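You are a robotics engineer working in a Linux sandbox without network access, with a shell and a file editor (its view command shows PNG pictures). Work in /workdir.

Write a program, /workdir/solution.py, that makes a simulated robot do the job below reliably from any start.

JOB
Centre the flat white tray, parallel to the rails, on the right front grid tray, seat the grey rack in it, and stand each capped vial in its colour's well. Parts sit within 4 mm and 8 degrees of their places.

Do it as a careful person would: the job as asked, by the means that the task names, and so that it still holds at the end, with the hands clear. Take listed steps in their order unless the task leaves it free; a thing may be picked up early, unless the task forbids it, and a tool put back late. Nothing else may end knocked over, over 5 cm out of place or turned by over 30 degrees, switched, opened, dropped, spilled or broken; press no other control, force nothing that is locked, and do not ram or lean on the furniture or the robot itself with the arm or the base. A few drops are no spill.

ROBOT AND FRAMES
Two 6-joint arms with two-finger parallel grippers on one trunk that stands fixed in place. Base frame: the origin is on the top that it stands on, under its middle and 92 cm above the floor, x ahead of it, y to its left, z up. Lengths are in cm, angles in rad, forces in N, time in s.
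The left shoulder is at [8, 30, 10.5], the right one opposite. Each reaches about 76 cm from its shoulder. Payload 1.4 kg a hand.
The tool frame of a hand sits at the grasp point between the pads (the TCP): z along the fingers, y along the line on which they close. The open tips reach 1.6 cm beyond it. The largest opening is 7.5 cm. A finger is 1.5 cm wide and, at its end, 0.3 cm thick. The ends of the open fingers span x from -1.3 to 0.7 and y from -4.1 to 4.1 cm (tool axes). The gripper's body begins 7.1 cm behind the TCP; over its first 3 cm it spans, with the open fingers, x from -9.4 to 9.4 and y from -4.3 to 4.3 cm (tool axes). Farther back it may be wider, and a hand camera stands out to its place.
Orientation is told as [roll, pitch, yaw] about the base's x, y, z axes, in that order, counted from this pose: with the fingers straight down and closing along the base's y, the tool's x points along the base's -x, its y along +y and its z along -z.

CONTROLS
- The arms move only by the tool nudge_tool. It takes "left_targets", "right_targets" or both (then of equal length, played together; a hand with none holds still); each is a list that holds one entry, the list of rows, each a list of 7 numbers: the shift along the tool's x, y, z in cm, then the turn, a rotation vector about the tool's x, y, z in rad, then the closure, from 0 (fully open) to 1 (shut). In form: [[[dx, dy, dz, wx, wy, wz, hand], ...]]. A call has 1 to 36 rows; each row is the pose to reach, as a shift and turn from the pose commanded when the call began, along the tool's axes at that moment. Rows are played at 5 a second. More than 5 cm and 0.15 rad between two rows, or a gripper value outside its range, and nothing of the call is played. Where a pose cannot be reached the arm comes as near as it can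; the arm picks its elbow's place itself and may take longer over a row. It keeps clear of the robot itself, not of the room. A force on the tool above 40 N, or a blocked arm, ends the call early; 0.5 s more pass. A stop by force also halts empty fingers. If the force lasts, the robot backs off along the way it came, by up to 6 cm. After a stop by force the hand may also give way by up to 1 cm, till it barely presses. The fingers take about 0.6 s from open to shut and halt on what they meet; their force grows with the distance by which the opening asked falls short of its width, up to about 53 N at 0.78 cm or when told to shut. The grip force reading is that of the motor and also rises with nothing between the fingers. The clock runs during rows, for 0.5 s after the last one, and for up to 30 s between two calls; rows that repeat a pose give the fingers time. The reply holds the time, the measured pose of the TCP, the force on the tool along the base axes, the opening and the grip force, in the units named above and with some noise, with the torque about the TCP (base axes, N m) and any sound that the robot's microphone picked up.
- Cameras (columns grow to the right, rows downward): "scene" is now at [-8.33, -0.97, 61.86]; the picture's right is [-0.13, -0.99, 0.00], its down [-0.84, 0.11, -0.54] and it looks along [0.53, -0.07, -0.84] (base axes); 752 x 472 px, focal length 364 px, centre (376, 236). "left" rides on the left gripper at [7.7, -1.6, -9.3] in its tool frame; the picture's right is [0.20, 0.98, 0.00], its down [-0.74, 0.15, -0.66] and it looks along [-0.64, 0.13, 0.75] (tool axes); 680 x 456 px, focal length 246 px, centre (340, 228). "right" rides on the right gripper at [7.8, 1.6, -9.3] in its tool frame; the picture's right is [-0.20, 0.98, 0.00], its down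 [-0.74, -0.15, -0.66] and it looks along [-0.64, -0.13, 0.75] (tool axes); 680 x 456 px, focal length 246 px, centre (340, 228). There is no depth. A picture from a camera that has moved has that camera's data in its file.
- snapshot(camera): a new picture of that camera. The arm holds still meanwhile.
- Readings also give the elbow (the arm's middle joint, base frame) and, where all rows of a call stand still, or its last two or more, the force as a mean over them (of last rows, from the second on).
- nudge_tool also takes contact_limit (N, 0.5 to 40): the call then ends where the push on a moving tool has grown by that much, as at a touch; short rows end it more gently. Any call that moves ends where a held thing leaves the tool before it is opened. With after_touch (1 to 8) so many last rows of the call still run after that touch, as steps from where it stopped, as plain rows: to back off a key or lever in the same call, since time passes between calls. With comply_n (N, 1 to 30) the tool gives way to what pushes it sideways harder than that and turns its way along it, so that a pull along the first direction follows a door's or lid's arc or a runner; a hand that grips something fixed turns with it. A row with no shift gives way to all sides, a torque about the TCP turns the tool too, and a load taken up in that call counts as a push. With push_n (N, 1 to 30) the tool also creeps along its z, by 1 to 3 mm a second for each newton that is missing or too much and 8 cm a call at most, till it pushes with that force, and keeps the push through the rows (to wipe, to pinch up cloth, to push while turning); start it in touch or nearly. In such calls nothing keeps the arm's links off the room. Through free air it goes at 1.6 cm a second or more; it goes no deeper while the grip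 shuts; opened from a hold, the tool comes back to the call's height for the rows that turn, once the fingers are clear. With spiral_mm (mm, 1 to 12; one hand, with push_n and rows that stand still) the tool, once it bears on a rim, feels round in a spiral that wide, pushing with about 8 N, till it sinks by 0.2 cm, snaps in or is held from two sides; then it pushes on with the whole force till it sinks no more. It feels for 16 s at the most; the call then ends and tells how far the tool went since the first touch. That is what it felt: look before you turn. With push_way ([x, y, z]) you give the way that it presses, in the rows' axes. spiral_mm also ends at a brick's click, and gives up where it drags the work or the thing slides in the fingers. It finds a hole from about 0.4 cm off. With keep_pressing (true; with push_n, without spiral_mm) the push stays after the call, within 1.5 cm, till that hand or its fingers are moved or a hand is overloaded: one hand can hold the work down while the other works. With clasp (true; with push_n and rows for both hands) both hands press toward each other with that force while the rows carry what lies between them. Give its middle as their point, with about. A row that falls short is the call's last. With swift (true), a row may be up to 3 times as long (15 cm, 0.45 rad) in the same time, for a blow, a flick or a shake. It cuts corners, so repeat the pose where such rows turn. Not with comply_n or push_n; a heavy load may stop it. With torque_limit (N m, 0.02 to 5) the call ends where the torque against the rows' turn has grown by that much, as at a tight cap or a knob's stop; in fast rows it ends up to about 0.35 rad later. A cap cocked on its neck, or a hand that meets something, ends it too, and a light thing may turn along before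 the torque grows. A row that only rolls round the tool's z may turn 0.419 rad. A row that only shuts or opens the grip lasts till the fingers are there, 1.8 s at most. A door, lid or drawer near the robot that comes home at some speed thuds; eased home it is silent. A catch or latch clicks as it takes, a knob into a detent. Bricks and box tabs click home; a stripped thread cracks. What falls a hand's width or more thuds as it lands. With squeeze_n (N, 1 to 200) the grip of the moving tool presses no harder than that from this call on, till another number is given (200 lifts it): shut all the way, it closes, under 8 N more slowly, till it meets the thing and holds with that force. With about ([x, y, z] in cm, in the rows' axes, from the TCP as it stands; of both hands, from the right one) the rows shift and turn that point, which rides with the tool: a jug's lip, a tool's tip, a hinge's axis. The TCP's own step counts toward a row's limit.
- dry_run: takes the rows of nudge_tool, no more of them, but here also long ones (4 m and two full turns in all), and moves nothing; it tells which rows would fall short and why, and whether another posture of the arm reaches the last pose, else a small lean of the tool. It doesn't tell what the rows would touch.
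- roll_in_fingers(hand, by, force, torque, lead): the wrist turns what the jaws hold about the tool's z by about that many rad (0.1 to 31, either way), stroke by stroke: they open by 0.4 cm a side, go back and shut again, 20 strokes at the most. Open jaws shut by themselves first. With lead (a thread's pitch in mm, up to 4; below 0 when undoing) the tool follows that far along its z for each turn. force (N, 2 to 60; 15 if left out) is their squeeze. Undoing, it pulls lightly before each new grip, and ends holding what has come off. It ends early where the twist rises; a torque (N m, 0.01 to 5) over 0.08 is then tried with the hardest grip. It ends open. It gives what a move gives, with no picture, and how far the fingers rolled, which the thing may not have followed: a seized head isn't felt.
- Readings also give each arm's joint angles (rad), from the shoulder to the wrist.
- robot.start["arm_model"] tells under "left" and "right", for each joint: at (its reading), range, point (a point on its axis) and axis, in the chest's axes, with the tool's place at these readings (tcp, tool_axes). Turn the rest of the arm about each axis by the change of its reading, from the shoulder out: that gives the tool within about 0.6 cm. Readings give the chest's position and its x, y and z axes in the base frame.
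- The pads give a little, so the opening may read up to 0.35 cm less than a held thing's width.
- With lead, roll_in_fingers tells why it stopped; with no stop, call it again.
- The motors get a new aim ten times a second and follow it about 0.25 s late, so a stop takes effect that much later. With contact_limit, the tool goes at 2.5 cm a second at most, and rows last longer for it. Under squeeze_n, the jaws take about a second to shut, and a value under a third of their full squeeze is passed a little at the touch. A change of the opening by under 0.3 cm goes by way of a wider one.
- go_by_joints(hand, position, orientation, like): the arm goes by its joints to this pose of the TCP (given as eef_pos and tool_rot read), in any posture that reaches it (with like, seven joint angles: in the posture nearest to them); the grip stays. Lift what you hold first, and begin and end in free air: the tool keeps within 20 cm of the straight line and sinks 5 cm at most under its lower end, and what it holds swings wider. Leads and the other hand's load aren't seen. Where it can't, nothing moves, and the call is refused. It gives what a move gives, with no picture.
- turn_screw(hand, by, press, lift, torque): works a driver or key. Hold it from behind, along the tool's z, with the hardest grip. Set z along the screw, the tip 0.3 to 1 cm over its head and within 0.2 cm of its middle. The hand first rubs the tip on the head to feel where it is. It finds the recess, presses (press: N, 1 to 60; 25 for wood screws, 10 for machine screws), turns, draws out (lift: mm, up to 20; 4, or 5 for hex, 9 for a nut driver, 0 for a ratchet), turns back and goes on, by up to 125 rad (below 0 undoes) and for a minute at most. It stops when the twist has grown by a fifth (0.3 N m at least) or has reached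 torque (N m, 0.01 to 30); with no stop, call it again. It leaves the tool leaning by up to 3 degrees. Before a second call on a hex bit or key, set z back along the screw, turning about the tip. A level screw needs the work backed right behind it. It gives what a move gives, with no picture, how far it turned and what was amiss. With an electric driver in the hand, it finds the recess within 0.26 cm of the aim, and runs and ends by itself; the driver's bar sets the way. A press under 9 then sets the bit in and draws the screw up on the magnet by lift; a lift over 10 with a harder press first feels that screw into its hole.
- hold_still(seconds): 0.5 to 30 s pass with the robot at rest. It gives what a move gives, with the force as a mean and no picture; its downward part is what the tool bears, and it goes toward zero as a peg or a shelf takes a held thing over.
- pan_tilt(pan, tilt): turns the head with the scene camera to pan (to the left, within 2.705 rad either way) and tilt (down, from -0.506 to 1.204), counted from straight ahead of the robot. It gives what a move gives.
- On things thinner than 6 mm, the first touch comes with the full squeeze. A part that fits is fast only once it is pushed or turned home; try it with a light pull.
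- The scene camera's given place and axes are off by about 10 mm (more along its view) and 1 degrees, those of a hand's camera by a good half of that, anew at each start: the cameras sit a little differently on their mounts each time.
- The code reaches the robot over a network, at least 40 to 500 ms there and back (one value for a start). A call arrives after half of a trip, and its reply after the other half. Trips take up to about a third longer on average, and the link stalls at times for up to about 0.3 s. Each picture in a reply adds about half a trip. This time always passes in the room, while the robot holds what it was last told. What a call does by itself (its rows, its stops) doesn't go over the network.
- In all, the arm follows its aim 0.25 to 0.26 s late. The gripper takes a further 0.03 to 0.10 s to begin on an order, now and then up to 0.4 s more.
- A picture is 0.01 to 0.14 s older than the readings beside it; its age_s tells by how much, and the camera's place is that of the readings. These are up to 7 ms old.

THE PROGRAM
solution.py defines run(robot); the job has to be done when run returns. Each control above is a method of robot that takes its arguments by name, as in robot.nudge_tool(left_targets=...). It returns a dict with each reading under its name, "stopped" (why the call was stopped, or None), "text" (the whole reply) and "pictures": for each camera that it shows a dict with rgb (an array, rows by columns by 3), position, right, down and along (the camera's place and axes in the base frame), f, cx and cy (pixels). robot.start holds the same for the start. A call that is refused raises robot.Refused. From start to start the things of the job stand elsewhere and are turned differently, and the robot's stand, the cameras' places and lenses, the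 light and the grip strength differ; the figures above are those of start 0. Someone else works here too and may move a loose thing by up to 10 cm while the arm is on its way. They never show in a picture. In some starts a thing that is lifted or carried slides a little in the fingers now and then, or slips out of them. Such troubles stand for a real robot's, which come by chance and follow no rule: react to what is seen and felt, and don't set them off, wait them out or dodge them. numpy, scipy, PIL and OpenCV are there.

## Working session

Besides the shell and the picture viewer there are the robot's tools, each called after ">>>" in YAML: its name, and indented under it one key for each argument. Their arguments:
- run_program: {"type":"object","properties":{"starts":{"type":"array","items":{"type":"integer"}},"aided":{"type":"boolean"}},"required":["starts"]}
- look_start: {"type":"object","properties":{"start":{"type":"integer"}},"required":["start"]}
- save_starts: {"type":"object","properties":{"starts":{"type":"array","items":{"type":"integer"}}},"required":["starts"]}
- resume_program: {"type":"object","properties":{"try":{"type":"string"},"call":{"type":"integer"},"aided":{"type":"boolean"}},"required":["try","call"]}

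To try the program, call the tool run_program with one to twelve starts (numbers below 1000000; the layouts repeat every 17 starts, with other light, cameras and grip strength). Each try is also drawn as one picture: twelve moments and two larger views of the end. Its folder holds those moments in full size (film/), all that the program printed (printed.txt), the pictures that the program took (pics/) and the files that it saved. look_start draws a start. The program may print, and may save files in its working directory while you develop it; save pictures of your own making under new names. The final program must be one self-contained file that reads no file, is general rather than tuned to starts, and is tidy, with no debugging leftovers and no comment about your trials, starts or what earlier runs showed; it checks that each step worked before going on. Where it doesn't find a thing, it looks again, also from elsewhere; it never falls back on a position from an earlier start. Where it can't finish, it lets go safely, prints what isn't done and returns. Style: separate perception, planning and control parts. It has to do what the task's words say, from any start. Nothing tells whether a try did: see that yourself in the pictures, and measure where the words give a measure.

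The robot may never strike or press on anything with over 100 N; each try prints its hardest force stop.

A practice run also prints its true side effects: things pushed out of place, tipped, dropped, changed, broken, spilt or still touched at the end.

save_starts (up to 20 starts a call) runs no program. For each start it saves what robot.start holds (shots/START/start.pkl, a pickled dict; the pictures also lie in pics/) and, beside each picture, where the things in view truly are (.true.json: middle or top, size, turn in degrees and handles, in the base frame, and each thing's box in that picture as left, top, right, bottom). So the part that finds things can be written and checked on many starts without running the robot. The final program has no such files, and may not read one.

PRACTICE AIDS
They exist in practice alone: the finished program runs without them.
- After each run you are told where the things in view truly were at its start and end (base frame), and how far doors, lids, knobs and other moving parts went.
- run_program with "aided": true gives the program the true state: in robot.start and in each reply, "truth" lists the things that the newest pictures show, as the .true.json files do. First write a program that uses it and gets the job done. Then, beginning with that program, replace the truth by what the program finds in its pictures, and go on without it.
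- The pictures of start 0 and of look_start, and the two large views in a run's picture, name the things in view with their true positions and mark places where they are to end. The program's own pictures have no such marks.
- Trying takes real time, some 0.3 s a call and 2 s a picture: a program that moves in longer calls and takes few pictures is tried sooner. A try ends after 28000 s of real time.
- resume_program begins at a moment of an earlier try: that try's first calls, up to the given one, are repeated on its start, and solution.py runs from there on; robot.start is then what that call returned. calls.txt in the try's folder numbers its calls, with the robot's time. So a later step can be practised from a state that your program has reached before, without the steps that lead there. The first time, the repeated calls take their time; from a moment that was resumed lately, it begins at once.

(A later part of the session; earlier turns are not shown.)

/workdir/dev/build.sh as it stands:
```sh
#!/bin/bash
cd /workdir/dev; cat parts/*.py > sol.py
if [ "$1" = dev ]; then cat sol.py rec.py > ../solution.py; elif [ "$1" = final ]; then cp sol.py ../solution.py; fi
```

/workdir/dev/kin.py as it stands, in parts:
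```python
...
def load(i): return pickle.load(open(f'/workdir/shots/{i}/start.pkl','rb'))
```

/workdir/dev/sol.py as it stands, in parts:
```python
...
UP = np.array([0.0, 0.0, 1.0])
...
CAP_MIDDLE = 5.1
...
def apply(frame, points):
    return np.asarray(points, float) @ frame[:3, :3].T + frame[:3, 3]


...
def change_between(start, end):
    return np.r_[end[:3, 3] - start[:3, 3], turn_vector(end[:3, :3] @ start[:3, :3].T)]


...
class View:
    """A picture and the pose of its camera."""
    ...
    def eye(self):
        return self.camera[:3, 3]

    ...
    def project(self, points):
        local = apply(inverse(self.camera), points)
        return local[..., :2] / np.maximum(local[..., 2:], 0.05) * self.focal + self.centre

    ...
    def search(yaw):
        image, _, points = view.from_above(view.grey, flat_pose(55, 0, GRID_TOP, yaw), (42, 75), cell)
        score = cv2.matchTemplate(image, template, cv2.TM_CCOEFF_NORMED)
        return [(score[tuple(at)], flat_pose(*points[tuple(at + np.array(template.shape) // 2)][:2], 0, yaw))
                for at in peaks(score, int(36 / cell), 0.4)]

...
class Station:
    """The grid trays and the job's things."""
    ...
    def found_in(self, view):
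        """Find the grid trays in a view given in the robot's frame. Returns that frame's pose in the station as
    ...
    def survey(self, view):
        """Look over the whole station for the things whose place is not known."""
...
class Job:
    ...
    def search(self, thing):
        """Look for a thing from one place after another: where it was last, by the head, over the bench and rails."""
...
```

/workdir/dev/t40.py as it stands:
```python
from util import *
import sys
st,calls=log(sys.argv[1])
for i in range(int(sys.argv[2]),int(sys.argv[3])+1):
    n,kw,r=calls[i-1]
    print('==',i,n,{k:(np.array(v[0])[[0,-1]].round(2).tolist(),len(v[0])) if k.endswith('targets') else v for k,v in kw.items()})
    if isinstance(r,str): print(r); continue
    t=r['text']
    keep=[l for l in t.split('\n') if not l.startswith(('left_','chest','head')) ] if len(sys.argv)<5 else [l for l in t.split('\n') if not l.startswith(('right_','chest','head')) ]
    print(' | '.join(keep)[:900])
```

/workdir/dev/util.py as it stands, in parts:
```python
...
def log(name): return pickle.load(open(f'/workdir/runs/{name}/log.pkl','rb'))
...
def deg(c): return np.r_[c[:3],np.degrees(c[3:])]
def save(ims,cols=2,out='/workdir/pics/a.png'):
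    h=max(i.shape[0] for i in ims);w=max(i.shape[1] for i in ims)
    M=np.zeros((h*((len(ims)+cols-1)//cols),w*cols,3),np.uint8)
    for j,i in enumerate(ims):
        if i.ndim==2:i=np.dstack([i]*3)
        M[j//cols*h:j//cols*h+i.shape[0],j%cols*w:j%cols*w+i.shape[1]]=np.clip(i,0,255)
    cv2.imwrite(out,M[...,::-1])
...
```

```bash
cd /workdir/dev; bash build.sh; cat > t50.py <<'E'
from util import *
def pic(run,n):
    p=json.load(open(f'/workdir/runs/{run}/pics/{n}.json')); p['rgb']=np.array(Image.open(f'/workdir/runs/{run}/pics/{n}.png').convert('RGB')); return p
s=Station(); fr=s.found_in(View(pic('021_start45','008_scene')))
v=View(pic('021_start45','069_scene')); v.camera=fr@v.camera
s.survey(v)
for t in s.things: print(t.name,t.lost,deg(change_between(np.eye(4),t.pose)))
print(fr[:3,3])
im=cv2.resize(pic('021_start45','069_scene')['rgb'],None,fx=1.5,fy=1.5)
for t in s.vials:
    u,w=(v.project(apply(t.pose,[CAP_MIDDLE*UP]))[0]*1.5).astype(int); cv2.circle(im,(int(u),int(w)),14,(255,0,255),1); cv2.putText(im,t.colour,(int(u)+14,int(w)),0,.5,(255,0,255))
save([im],1)
E
python t50.py
```

```text
white tray False [ -0.34 -29.62   0.11  -0.54  -0.27  -0.26]
grey rack False [-25.94 -21.76   0.02  -0.11  -0.04   5.21]
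red vial False [-22.71  25.55  -0.     0.     0.     0.  ]
orange vial False [-24.67   1.18   0.     0.     0.     0.  ]
yellow vial False [-33.76   1.39   0.     0.     0.     0.  ]
green vial False [-31.7   15.91   0.     0.     0.     0.  ]
blue vial False [-43.78  21.74   0.     0.     0.     0.  ]
purple vial False [-21.57  19.04   0.     0.     0.     0.  ]
[-42.62  16.9   -1.5 ]
```

View /workdir/pics/a.png

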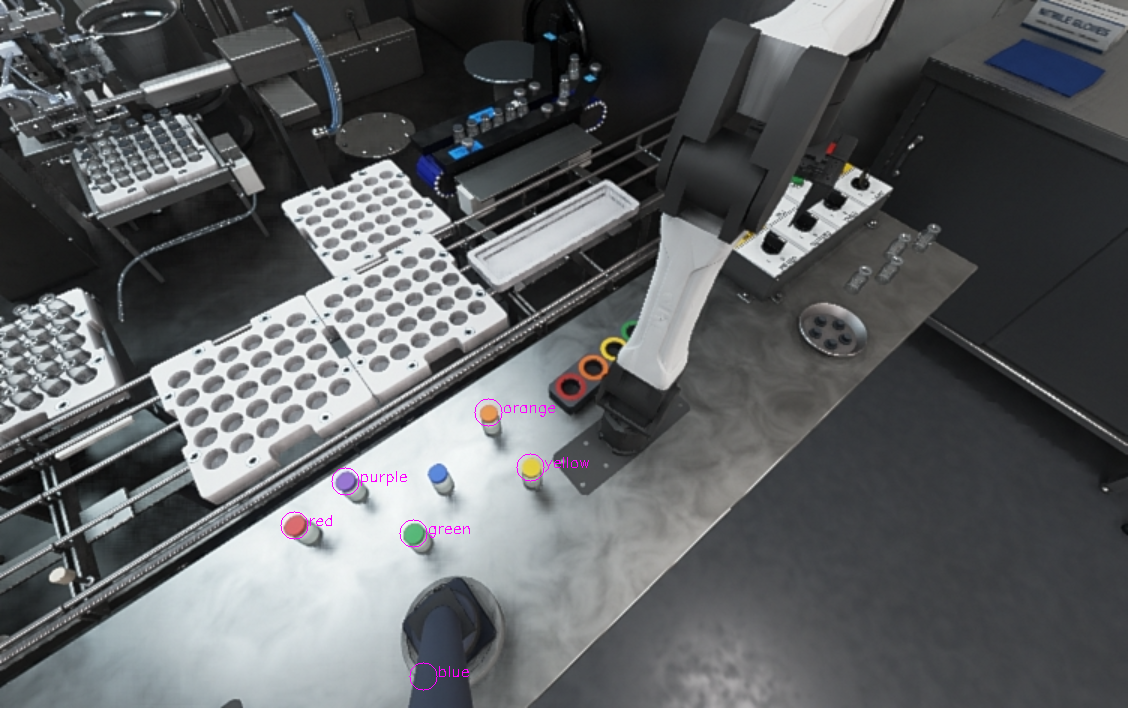

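```bash
cd /workdir; awk '$1>=45 && $1<=84' runs/021_start38/trace.txt | cut -c1-150; echo ======; grep -E "pick|!!!!|judge|locate True (white|grey)|SLID" runs/021_start34/trace.txt | cut -c1-150 | head -30
```

```text
50 pick right white tray -90/0 [-3.67 0. ] 0.0 1.6 ====
52 locate True white [ -0.54 -29.05 -0.01 -0.05 0.01 -0.03] (83, 0.79) T [ -0.3 -29.4] z0.9 f0.0 y0 t0
53 reach 0.12 [ 0.01 -0.1 -0.09]
54 track True white [ -0.51 -29.05 -0.1 -0.08 0.13 0.03] (87, 0.67) T [ -0.3 -29.4] z0.9 f0.0 y0 t0
55 lower True [-0.02 0.15 0.13] z 1.96 [0.9, 0.2, 0.8]
56 track True white [ -0.52 -29.05 -0.09 -0.11 0.18 0.04] (71, 0.6) T [ -0.3 -29.4] z0.9 f0.0 y0 t0
57 grasp 2.12
58 follow_held white [ -0.54 -29.06 -0.11 0.15 0.51 -0.08] (80, 0.61) T [ -0.3 -29.4] z0.9 f0.0 y0 t0
61 reach 0.3 [-0.23 -0.01 -0.33]
62 follow_held white [ -0.79 -29.07 2.51 -0.14 1.26 0.08] (78, 0.59) T [ -0.6 -29.5] z3.5 f2.4 y0 t1
65 follow_held white [-0.39 0.07 5.29 0.24 0.6 2.25] (79, 0.6) T [-0.3 -0.3] z6.2 f5.3 y2 t0
65 carry -87/0
66 follow_held white [-0.39 0.07 5.29 0.24 0.62 2.24] (75, 0.57) T [-0.3 -0.3] z6.2 f5.3 y2 t0
66 fit grid [-0.02 0.14 0.1 0.37 0.16 -0.24]
70 reach 0.15 [-0.03 0.05 0.1 ]
71 follow_held white [-0.04 0.34 3.6 0.7 0.11 2.14] (82, 0.62) T [ 0.1 -0.1] z4.5 f3.4 y2 t1
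71 fit grid [-0.03 0.23 0.11 0.38 -0.12 -0.13]
78 reach 0.08 [-0.17 0.05 0.12]
79 lower True [-0.13 0.01 0.04] z 5.07 [-1.2, -1.3, -3.4]
80 lower True [-0.12 0.02 0.22] z 4.87 [0.3, 1.0, -0.2]
======
50 pick right white tray 90/0 [-3.67 0. ] 0.0 1.3 ====
53 locate True white [ -0.52 -29.8 0.16 0.03 0.01 0.07] (167, 0.87) T [ -0.3 -29.4] z0.9 f0.0 y0 t0
65 !!!! Setback: the right arm did not get there: stopped in row 10 (right hand): the held thing left the tool; the commanded pose is now the measured
72 pick right white tray 91/0 [-3.67 0. ] 0.0 1.7 ====
74 locate True white [ -3.1 -30.19 0.09 0.02 17.85 1.12] (159, 0.87) T [ -2.2 -29.4] z0.4 f-2.1 y1 t18
102 locate True white [ 0.13 0.73 2.73 -0.02 -0.49 0.4 ] (337, 0.95) T [0.2 0.8] z3.7 f2.8 y0 t0
102 judge white tray False
103 pick right white tray 90/0 [-3.67 0. ] 0.0 1.7 ====
105 locate True white [-0.17 0.52 2.8 0.02 0.18 0.47] (159, 0.84) T [0.2 0.8] z3.7 f2.8 y0 t0
136 locate True white [ 0.03 -0.05 2.74 0.02 -0.49 0.47] (346, 0.97) T [0.1 0. ] z3.7 f2.8 y0 t0
136 judge white tray True
144 pick right grey rack 94/-10 [-0. -0.14] -0.7000000000000002 1.6 ====
147 locate True grey [-27.36 -19.61 0.08 0.06 0.02 4.42] (256, 1.0) T [-27.1 -19.4] z1.2 f0.0 y4 t0
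161 follow_held grey [ 0.13 -0.01 6.15 0.36 -0.8 0.32] (262, 0.97) T [0.2 0.1] z7.2 f5.9 y0 t1 SLID
177 locate True white [ 0.01 -0.08 2.78 0.02 -0.7 0.47] (109, 0.89) T [0.1 0. ] z3.7 f2.8 y0 t0
177 judge white tray True
177 locate True grey [-0.05 -0.02 3.34 0.04 -0.32 0.49] (336, 1.0) T [0. 0.] z4.5 f3.3 y0 t0
177 judge grey rack True
179 pick right red vial 30/-30 [-0.35 -0.2 ] 0.0 0.4 ====
206 judge red vial True
208 pick right orange vial 0/-30 [-0.4 0. ] 0.0 0.4 ====
240 judge orange vial True
242 pick right yellow vial 105/-30 [ 0.1 -0.39] 0.0 0.4 ====
274 judge yellow vial True
276 pick right green vial 45/-40 [-0.36 -0.36] 0.0 3.6 ====
310 judge green vial True
312 pick right blue vial 0/-20 [-0.27 0. ] 0.0 0.1 ====
341 judge blue vial True
343 pick right purple vial 180/0 [0. 0.] 0.0 0.1 ====
373 judge purple vial True
```

```bash
cd /workdir; awk '$1>=84 && $1<=90' runs/021_start38/trace.txt | cut -c1-150; echo =====; awk '$1>=179' runs/021_start34/trace.txt | grep -E "track True grey|locate True (white|grey)|lower|carry|pick" | awk '{ if ($2=="track") { k=$(NF-6) $(NF-5) $(NF-4) $(NF-1); if (k==p) next; p=k }; print }' | cut -c1-135 | head -60
```

```text
86 fit grid [-0.02 -0.05 0. -0.11 0. -0.07]
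86 locate True white [-0.08 -0.04 2.73 0.04 -0.46 2.58] (342, 0.96) T [0. 0.] z3.7 f2.8 y3 t0
86 judge white tray True
88 pick right grey rack -87/10 [ 0. -0.14] 0.0 0.9 ====
90 locate True grey [-24.97 -21.2 0.1 0.34 -0. 3.37] (280, 1.0) T [-24.7 -21.4] z1.2 f0.0 y3 t0
=====
179 pick right red vial 30/-30 [-0.35 -0.2 ] 0.0 0.4 ====
185 lower True [0.03 0.17 0.24] z 3.81 [-0.1, -1.0, -0.9]
194 carry 45/-29
195 track True grey [-0.1 0.07 3.31 0.23 -0.24 0.42] (155, 1.0) T [0. 0.] z4.5 f3.3 y0 t0
200 lower True [ 0.05 0.04 -0.25] z 8.82 [1.7, 0.5, -0.3]
202 lower True [0.09 0.12 0.22] z 7.92 [3.3, 1.1, 3.3]
206 track True grey [-0.13 0.05 3.3 0.26 -0.27 0.49] (133, 1.0) T [0. 0.] z4.5 f3.3 y1 t0
208 pick right orange vial 0/-30 [-0.4 0. ] 0.0 0.4 ====
213 lower True [-0. -0.07 0.09] z 3.81 [-0.3, 1.5, 1.2]
223 carry 60/-29
233 lower True [0.04 0.03 0.17] z 8.71 [-1.2, -1.2, -0.9]
236 lower True [0.15 0.07 0.13] z 7.81 [1.6, 0.9, 3.3]
240 track True grey [-0.08 -0.04 3.27 0.36 -0.17 0.59] (139, 1.0) T [-0.1 0. ] z4.5 f3.3 y1 t0
242 pick right yellow vial 105/-30 [ 0.1 -0.39] 0.0 0.4 ====
250 lower True [ 0.02 -0. -0.46] z 3.77 [0.9, 0.6, 0.2]
259 carry 75/-28
267 lower True [0.01 0.03 0.09] z 8.01 [1.7, -0.3, 1.2]
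270 lower True [0.04 0.08 0.3 ] z 7.11 [0.7, -0.3, 5.8]
274 track True grey [-0.16 0.02 3.3 0.29 -0.1 0.62] (136, 1.0) T [-0.2 0.1] z4.5 f3.3 y1 t0
276 pick right green vial 45/-40 [-0.36 -0.36] 0.0 3.6 ====
282 lower True [ 0.06 -0.05 -0.92] z 3.78 [1.0, 5.8, 1.2]
292 carry 60/-37
303 lower True [0.08 0.07 0.01] z 7.46 [0.4, 0.3, -0.4]
306 lower False [0.45 0.3 0.74] z 6.56 [0.0, -1.1, 6.4]
310 track True grey [ 0.11 0.48 3.38 0.27 -0.1 0.92] (164, 0.99) T [0.1 0.5] z4.5 f3.3 y1 t0
312 pick right blue vial 0/-20 [-0.27 0. ] 0.0 0.1 ====
321 lower True [-0.06 -0.08 -0.14] z 3.74 [0.1, -0.3, 0.6]
331 carry 91/-19
336 lower True [-0.08 0.03 -0.09] z 8.45 [-0.3, 0.4, -0.1]
337 lower True [ 0.1 -0.03 0.18] z 7.55 [1.6, 0.0, 3.0]
341 track True grey [ 0.04 0.32 3.37 0.36 -0. 0.65] (113, 1.0) T [0. 0.5] z4.5 f3.3 y1 t0
343 pick right purple vial 180/0 [0. 0.] 0.0 0.1 ====
349 lower True [ 0.04 -0.04 0.03] z 3.59 [-0.2, 1.1, 1.5]
360 carry -90/0
367 lower True [-0.02 0.03 -0.03] z 8.47 [-1.0, -0.9, -0.7]
369 lower True [ 0.02 -0. 0.1 ] z 7.57 [1.7, 0.2, 4.0]
375 locate True white [ 0.06 0.24 2.77 -0.03 -0.75 0.66] (91, 0.93) T [0. 0.3] z3.7 f2.8 y1 t0
375 locate True grey [ 0.11 0.44 3.34 0.04 -0.28 0.81] (206, 1.0) T [0. 0.5] z4.5 f3.3 y1 t0
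```

```bash
cd /workdir/dev; cat > t51.py <<'E'
import re,glob,sys,numpy as np
np.set_printoptions(precision=2,suppress=True,linewidth=200)
A=[];B=[];C=[]
for f in sorted(sum((glob.glob(f'/workdir/runs/{p}*/trace.txt') for p in sys.argv[1:]),[])):
    st=None;k=0;row=[]
    for l in open(f):
        w=l.split()
        if int(w[0])>600: break
        if w[1]=='pick': st='pick';name=w[3];hand=w[2]
        if w[1]=='carry': st='put';k=0
        if w[1]=='lower':
            v=np.array(re.search(r'\[(.*?)\]',l).group(1).split(),float)
            if st=='pick': A.append(v); row.append(v[2])
            else: (B if k%2==0 else C).append(v); k+=1
    print(f.split('/')[3],np.array(row))
for n,X in(('pick',A),('put1',B),('put2',C)):
    X=np.array(X); r=np.hypot(X[:,0],X[:,1]); print(n,len(X),'xy',np.percentile(r,[50,90,99,100]),'z',np.percentile(X[:,2],[0,1,10,50,90,99,100]))
E
python t51.py 019 020 021; python t40.py 021_start34 279 283 2>&1 | cut -c1-330 | head -30
```

```text
019_start23 [ 0.09  0.1   0.04 -0.03  0.05  0.07  0.08  0.17]
019_start27 [ 0.1   0.    0.05 -0.03  0.02 -0.05  0.02  0.03]
019_start28 [ 0.05  0.07 -0.37  0.06  3.41 -0.17 -0.64]
019_start30 [ 0.06  0.12 -0.03 -0.04 -0.04  0.07  0.03 -0.03  0.18]
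019_start32 [ 0.09  0.04  0.02  0.   -0.04 -0.    0.06 -0.04]
019_start33 [ 0.14  0.15  0.09  0.15 -0.01  0.05  0.13 -0.04 -0.17 -0.29]
021_start28 [ 0.04 -0.06  0.11 -0.01  0.1   0.06 -0.04  0.18]
021_start34 [ 0.09  0.1   0.04  0.22  0.24  0.09 -0.46 -0.92 -0.14  0.03]
021_start35 [ 0.02  0.19  0.08  0.03 -0.02 -0.03 -0.01 -0.01  0.02]
021_start36 [ 0.05  0.11  0.09 -0.07  0.21 -0.05  0.08 -0.01 -0.  ]
021_start37 [0.17 0.07 0.21 0.11 0.2  0.18 0.03 0.07 0.12]
021_start38 [ 0.13  0.12  0.01  0.03  0.01 -0.02  0.04 -0.01]
021_start40 [ 0.08  0.19  0.02 -0.08  0.07  0.18  0.01  0.03 -0.02  0.03 -0.08]
021_start45 [ 0.21  0.11  0.1  -0.04 -0.02 -0.  ]
pick 120 xy [0.08 0.19 0.46 0.6 ] z [-0.92 -0.61 -0.05  0.04  0.18  0.24  3.41]
put1 115 xy [0.06 0.12 0.23 0.24] z [-0.7  -0.44 -0.21  0.07  0.21  0.24  0.7 ]
put2 110 xy [0.07 0.12 0.22 0.54] z [0.06 0.08 0.12 0.19 0.28 0.38 0.74]
== 279 nudge_tool {'right_targets': ([[0.06, -0.01, 0.1, 0.0, 0.0, 0.0, 0.41], [2.03, -0.64, 2.54, 0.03, 0.04, -0.01, 0.41]], 11)}
time: 731.8 | right_eef_pos: [22.03, 28.83, 9.26] | right_tool_rot: [0.142, -0.728, 0.677] | right_wrist_force: [-0.7, -4.2, -1.0] | right_ft_torque: [0.05, 0.0, 0.01] | right_width: 4.39 | right_grip_force: 0.1 | right_joint angles: [1.354, 0.997, 0.0, 0.599, 0.864, 1.878, 0.513] | right_elbow: [11.21, -6.76, 24.81] | right joi
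== 280 nudge_tool {'right_targets': ([[-1.44, -0.49, -1.21, -0.02, -0.01, -0.0, 0.41], [0.3, -0.08, 0.55, 0.01, 0.01, 0.0, 0.41]], 8)}
time: 734.3 | right_eef_pos: [22.13, 28.89, 8.53] | right_tool_rot: [0.131, -0.716, 0.679] | right_wrist_force: [-0.5, -3.7, -1.8] | right_ft_torque: [0.04, -0.01, -0.04] | right_width: 4.39 | right_grip_force: 0.0 | right_joint angles: [1.353, 1.026, 0.0, 0.564, 0.883, 1.88, 0.517] | right_elbow: [11.51, -6.19, 24.33] | right j
== 281 snapshot {'camera': 'right'}
taken
== 282 nudge_tool {'right_targets': ([[0.01, -0.0, -0.01, 0.0, 0.0, -0.0, 0.41], [2.47, -0.31, 2.89, -0.0, -0.01, 0.0, 0.41]], 11)}
time: 738.2 | right_eef_pos: [22.18, 28.86, 3.75] | right_tool_rot: [0.117, -0.709, 0.684] | right_wrist_force: [1.0, 5.8, 1.2] | right_ft_torque: [-0.05, 0.02, -0.01] | right_width: 4.39 | right_grip_force: 0.0 | right_joint angles: [1.353, 0.998, 0.0, 0.805, 0.682, 1.885, 0.517] | right_elbow: [11.25, -6.28, 24.79] | right joi
== 283 snapshot {'camera': 'right'}
taken
```

```bash
cd /workdir/dev; cat > t52.py <<'E'
from util import *
st,calls=log('021_start38')
print(st['arm_model']['right']['range'])
for i in (52,54,61,63,64,66,67,68,69,71,72,73,74,75,76,77,78,79):
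    n,kw,r=calls[i]
    if n=='nudge_tool': print(i+1,r['right_joint angles'],r['right_eef_pos'],r['right_tool_rot'],[k for k in r if 'limit' in k or 'end' in k], [r[k] for k in r if 'joints' in k])
E
python t52.py; cat replay.py
```

```text
[[-2.58309, 3.01942], [-1.53589, 2.05949], [0.0, 0.0], [0.03491, 3.05433], [-1.53589, 1.53589], [0.03491, 3.10669], [-2.05949, 2.05949]]
53 [-0.124, 0.447, 0.0, 1.62, 1.114, 1.628, 1.333] [42.02, -31.15, 3.74] [-0.051, -0.047, -1.456] [] [[0.698, -3.491]]
55 [-0.117, 0.469, 0.0, 1.667, 1.044, 1.63, 1.33] [42.02, -30.92, 1.79] [-0.051, -0.047, -1.445] [] [[0.698, -3.491]]
64 [0.578, 0.723, 0.0, 1.038, 1.415, 1.623, 1.986] [42.43, -2.45, 7.27] [-0.012, -0.061, -1.407] [] [[0.0, -0.698]]
67 [0.581, 0.728, 0.0, 1.105, 1.342, 1.62, 1.988] [42.52, -2.23, 5.42] [-0.01, -0.058, -1.407] [] [[0.0, -0.873]]
68 [0.581, 0.728, 0.0, 1.105, 1.335, 1.62, 1.988] [42.68, -2.12, 5.46] [-0.004, -0.056, -1.407] [] [[0.0, -0.873]]
69 [0.579, 0.728, 0.0, 1.112, 1.337, 1.625, 1.988] [42.54, -2.36, 5.21] [-0.01, -0.064, -1.407] [] [[0.0, -0.873]]
70 [0.578, 0.728, 0.0, 1.103, 1.335, 1.62, 1.988] [42.76, -2.17, 5.53] [-0.002, -0.054, -1.409] [] [[0.0, -0.873]]
72 [0.581, 0.726, 0.0, 1.11, 1.332, 1.625, 1.988] [42.62, -2.19, 5.35] [-0.002, -0.059, -1.407] [] [[0.0, -0.873]]
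73 [0.581, 0.726, 0.0, 1.11, 1.335, 1.621, 1.988] [42.52, -2.17, 5.37] [-0.007, -0.058, -1.405] [] [[0.0, -1.047]]
74 [0.585, 0.721, 0.0, 1.117, 1.325, 1.63, 1.988] [42.66, -2.14, 5.41] [0.005, -0.063, -1.403] [] [[0.0, -1.047]]
75 [0.581, 0.717, 0.0, 1.117, 1.326, 1.621, 1.988] [42.62, -2.15, 5.58] [0.003, -0.054, -1.407] [] [[0.0, -1.047]]
76 [0.581, 0.714, 0.0, 1.115, 1.328, 1.625, 1.988] [42.65, -2.17, 5.8] [0.009, -0.056, -1.407] [] [[0.0, -1.047]]
77 [0.581, 0.726, 0.0, 1.114, 1.333, 1.623, 1.988] [42.54, -2.21, 5.31] [-0.005, -0.061, -1.405] [] [[0.0, -1.047]]
78 [0.583, 0.719, 0.0, 1.115, 1.328, 1.623, 1.988] [42.59, -2.1, 5.54] [0.004, -0.056, -1.405] [] [[0.0, -1.047]]
79 [0.583, 0.723, 0.0, 1.136, 1.304, 1.625, 1.988] [42.62, -2.13, 4.86] [0.002, -0.058, -1.405] [] [[0.0, -1.047]]
80 [0.583, 0.721, 0.0, 1.138, 1.302, 1.623, 1.988] [42.63, -2.12, 4.84] [0.004, -0.056, -1.405] [] [[0.0, -1.047]]
"""replay.py RUN [call numbers to draw]: re-run the job's code on recorded replies; keeps every fit in fits.pkl"""
from util import *
import sol,traceback
class Done(BaseException): pass
class Replay:
    class Refused(Exception): pass
    def __init__(s,name): s.start,s.log=full_log(name); s.n=0; s.truth={}
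    def __getattr__(s,name):
        def call(**kw):
            if s.n>=len(s.log): raise Done('end')
            n,k,r=s.log[s.n]
            if n!=name: raise Done(f'diverged at {s.n}: {name} for {n}')
            s.n+=1
            if isinstance(r,str): raise s.Refused(r)
            for t in r.get('truth') or []: s.truth[t['name'].split()[0].split('-')[0]]=t
            return r
        return call
def replay(name):
    import importlib.util
    src=open(sorted(glob.glob(f'/workdir/runs/{name}*'))[0]+'/solution.py').read().split('# ---- development only')[0]
    ns={'__name__':'old'}; exec(src,ns); R=Replay(name); fits=[]
    for c in('Tray','Rack','Vial'):
        def w(c=c,f=ns[c].fit):
            def g(s,view,belief,bodies=(),*a,**k):
                r=f(s,view,belief,bodies,*a,**k); i=max(j for j in range(R.n) if R.log[j][0]=='snapshot'); cam=R.log[i][1]['camera']; arm=getattr(job,cam) if cam!='scene' else None
                fits.append(dict(call=R.n,name=s.name,file=R.log[i][2]['pictures'][cam]['file'],pic={k:v for k,v in R.log[i][2]['pictures'][cam].items() if k!='rgb'},camera=view.camera.copy(),belief=tuple(belief),bodies=bodies,pose=r.pose,share=r.share,
                  tool=arm and arm.tool,width=arm and arm.width,held=bool(arm and arm.load is s),truth=dict(R.truth),hand=cam)); return r
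            return g
        ns[c].fit=w()
    moves=[]; fo=ns['Arm'].follow
    def follow(s,path,settling=False,**k):
        q0,b=s.joints,s.bias; fo(s,path,settling,**k); tool,points,axes=s.model.chain(s.joints)
        moves.append(dict(call=R.n,hand=s.hand,q0=q0,want=path[-1],bias=b,q=s.joints,settling=settling,by=sys._getframe(1).f_code.co_name,load=s.load and s.load.name,n=len(path),
            lever=(np.cross(UP, apply(tool, GRIPPER_CENTRE) - points) * axes).sum(1),J=np.cross(axes,tool[:3,3]-points)))
    ns['Arm'].follow=follow
    try: job=ns['Job'](R); ns['print']=lambda *a: None; job.do()
    except Done as e: print(e)
    except Exception as e: print('ended',repr(e))
    pickle.dump(moves,open(f'/workdir/dev/moves_{name}.pkl','wb')); pickle.dump(fits,open(f'/workdir/dev/fits_{name}.pkl','wb')); return fits
def fits_of(name):
    try: return pickle.load(open(f'/workdir/dev/fits_{name}.pkl','rb'))
    except FileNotFoundError: return replay(name)
def view_of(f):
    v=View(dict(f['pic'],rgb=np.array(Image.open(f['file']).convert('RGB')))); v.camera=f['camera']
    if f['tool'] is not None:
        v.set_gripper([apply(f['tool'],hull) for hull in gripper_hulls(f['width'])])
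    return v
def overlay(f,P=None,v=None):
    v=v or view_of(f); P=f['pose'] if P is None else P; im=v.rgb.copy(); im[cv2.Canny(v.covered*255,50,50)>0]=(0,200,255); eye=apply(inverse(P),v.eye)
    m=tray_outline(eye) if 'tray' in f['name'] else np.concatenate([circles(list(WELLS.values()),r,24) for r in RING_RADII]) if 'rack' in f['name'] else np.concatenate([rims(d,eye,24)[0] for d in (CAP,CAKE)])
    dots(im,v.project(apply(P,m[:,0])),(255,0,255)); im=np.ascontiguousarray(np.clip(im[::-1,::-1] if f['hand']!='scene' else im,0,255)); cv2.putText(im,str(f['call']),(5,20),0,0.7,(0,255,0),2); return im
if __name__=='__main__':
    F=fits_of(sys.argv[1]); save([overlay([f for f in F if f['call']==int(c)][-1]) for c in sys.argv[2:]])
```

```bash
cd /workdir/dev; cat > t53.py <<'E'
from util import *
J=[]
for f in sorted(glob.glob('/workdir/runs/0[12]*/log.pkl')):
    st,calls=pickle.load(open(f,'rb'))
    for n,kw,r in calls:
        if not isinstance(r,str) and n=='nudge_tool':
            for h in('left','right'):
                if h+'_targets' in kw: J.append(r[h+'_joint angles'])
J=np.array(J); np.set_printoptions(precision=3)
for k in (4,6): print(k,np.sort(J[:,k])[:60:4],np.sort(J[:,k])[::-1][:60:4])
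E
python t53.py
```

```text
4 [0.113 0.136 0.248 0.323 0.374 0.419 0.431 0.438 0.447 0.459 0.469 0.497 0.517 0.531 0.545] [1.525 1.524 1.52  1.518 1.515 1.511 1.511 1.51  1.508 1.508 1.506 1.506 1.504 1.504 1.504]
6 [-1.927 -1.89  -1.88  -1.852 -1.848 -1.796 -1.794 -1.791 -1.791 -1.787 -1.787 -1.785 -1.784 -1.778 -1.773] [2.025 1.995 1.988 1.988 1.988 1.988 1.984 1.977 1.972 1.972 1.972 1.969 1.944 1.937 1.934]
```

```bash
cd /workdir/dev; rm -rf parts_v4; cp -r parts parts_v4; cat > /workdir/solution.py <<'E'
import numpy as np, itertools
from scipy.spatial.transform import Rotation
def run(robot):
    s=robot.start
    print({k:v for k,v in s.items() if k.startswith('left') or 'reach' in k})
    R=Rotation.from_euler('xyz',s['left_tool_rot']).as_matrix()@np.diag([-1.,1,-1])
    out=[]
    for d in [(1,0,0),(-1,0,0),(0,1,0),(0,-1,0),(0,0,1),(0,0,-1)]:
        row=[]
        for L in (0.1,0.5,1.5,4):
            r=robot.dry_run(left_targets=[[[*(L*R.T@np.array(d,float)).tolist(),0,0,0,0]]])
            bad=[k for k in r if 'fall short' in k]
            row.append('X' if bad else '.')
            if bad: last=r['text']
        out.append((d,''.join(row)))
    print(out); print(last[:600])
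    try: robot.go_by_joints(hand='left',position=s['left_eef_pos'],orientation=s['left_tool_rot'])
    except robot.Refused as e: print('same',e)
    try: r=robot.go_by_joints(hand='left',position=[35,30,22],orientation=[0,0,0]); print(r['left_eef_pos'])
    except robot.Refused as e: print('home',e)
E
```

```text
(no output)
```

>>> resume_program:
  try: "021_start45"
  call: 277

```text
start 45: the program ran to its end; ended at 602 s after 26 calls; force stops 0; side effects: none; picture: runs/022_start45/film.png
truly, at the start (base frame, cm): flat white tray middle [41.3, -47.0, 0.9], turned -90.0 degrees; grey sample rack middle [15.9, -39.3, 1.2], turned -85.0 degrees; green-capped vial middle [10.3, -1.8, 2.6], turned -27.0 degrees; red-capped vial middle [19.3, 7.8, 2.6], turned -119.0 degrees; purple-capped vial middle [20.4, 1.3, 2.6], turned -90.0 degrees; yellow-capped vial middle [8.2, -16.3, 2.6], turned -100.0 degrees; blue-capped vial middle [14.6, -7.4, 2.6], turned -111.0 degrees; orange-capped vial middle [17.3, -16.5, 2.6], turned -128.0 degrees; lane stop peg middle [32.0, 30.5, 0.8], slid to 0.0 (shut 0.0, open 2.5); central grid tray middle [41.6, -17.6, 1.4], turned -90.0 degrees; glass vial middle [59.3, 29.6, 1.9], turned 135.0 degrees; glass vial middle [59.3, 26.3, 1.9], turned 172.0 degrees; glass vial middle [59.3, 23.1, 1.9], turned -151.0 degrees; glass vial middle [62.9, 29.6, 1.9], turned -3.0 degrees; glass vial middle [62.9, 26.3, 1.9], turned 34.0 degrees; glass vial middle [62.9, 23.1, 1.9], turned 71.0 degrees
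truly, at the end (base frame, cm): flat white tray middle [41.8, -17.7, 3.7], turned -90.0 degrees; grey sample rack middle [41.8, -17.7, 4.5], turned -89.0 degrees; green-capped vial middle [41.9, -20.0, 6.7], turned -131.0 degrees; red-capped vial middle [41.7, -6.5, 6.7], turned -119.0 degrees; purple-capped vial middle [20.4, 1.3, 2.6], turned -90.0 degrees; yellow-capped vial middle [8.2, -16.3, 2.6], turned -100.0 degrees; blue-capped vial middle [14.6, -7.4, 2.6], turned -111.0 degrees; orange-capped vial middle [41.8, -11.0, 6.7], turned 173.0 degrees; infeed switch middle [12.8, -67.5, 7.1], turned to 0.0 degrees (shut 0.0, open 60.0); main switch middle [20.2, -67.5, 7.1], turned to 60.0 degrees (shut 0.0, open 60.0); outfeed switch middle [12.8, -76.0, 7.1], turned to 0.0 degrees (shut 0.0, open 60.0); fill button middle [20.2, -76.0, 6.8], slid to -0.0 (shut 0.0, open 0.4); rubber stopper middle [-0.6, -64.1, 0.9], turned -90.0 degrees; rubber stopper middle [0.2, -66.7, 0.9], turned -90.0 degrees; steel dish middle [-2.0, -66.0, 0.9], turned -90.0 degrees; rubber stopper middle [-3.4, -64.1, 0.9], turned -90.0 degrees
truly, parts that move: lane stop peg slides from 0 (shut) to 25 (open) mm: 0 at the start, 0 to 0 on the way, 0 at the end; infeed switch turns from 0 (shut) to 60 (open) degrees: 0 at the start, 0 to 0 on the way, 0 at the end; main switch turns from 0 (shut) to 60 (open) degrees: 60 at the start, 60 to 60 on the way, 60 at the end; outfeed switch turns from 0 (shut) to 60 (open) degrees: 0 at the start, 0 to 0 on the way, 0 at the end; fill button slides from 0 (shut) to 4 (open) mm: -0 at the start, -0 to -0 on the way, -0 at the end
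{'left_eef_pos': [1.77, 6.99, 14.32], 'left_tool_rot': [-0.014, -0.445, -1.241], 'left_wrist_force': [0.2, -2.2, 2.9], 'left_ft_torque': [0.03, 0.02, -0.03], 'left_width': 7.49, 'left_grip_force': 0.0, 'left_joint angles': [1.817, -0.36, 0.0, 2.058, 1.058, 1.794, 0.529], 'left_elbow': [7.97, 37.07, 34.97], 'left hand out of reach, approached as far as the arm can': "row 5 (row 5: the arm would meet the robot's body; short by 0.5 cm and 0.017 rad)", "left joints allow a turn about the tool's z of": [0.0, -1.571]}
[((1, 0, 0), '....'), ((-1, 0, 0), '.XXX'), ((0, 1, 0), '....'), ((0, -1, 0), '.XXX'), ((0, 0, 1), '....'), ((0, 0, -1), '.XXX')]
left hand would fall short: row 1 (row 1: the arm would meet the robot's body; short by 4.0 cm and 0.0 rad; no clear posture reaches the last pose from here; it does with the tool turned by [-0.07, 0.227, -0.122] rad about the base axes)
same it found no way there; nothing moved
home it found no way there; nothing moved
```

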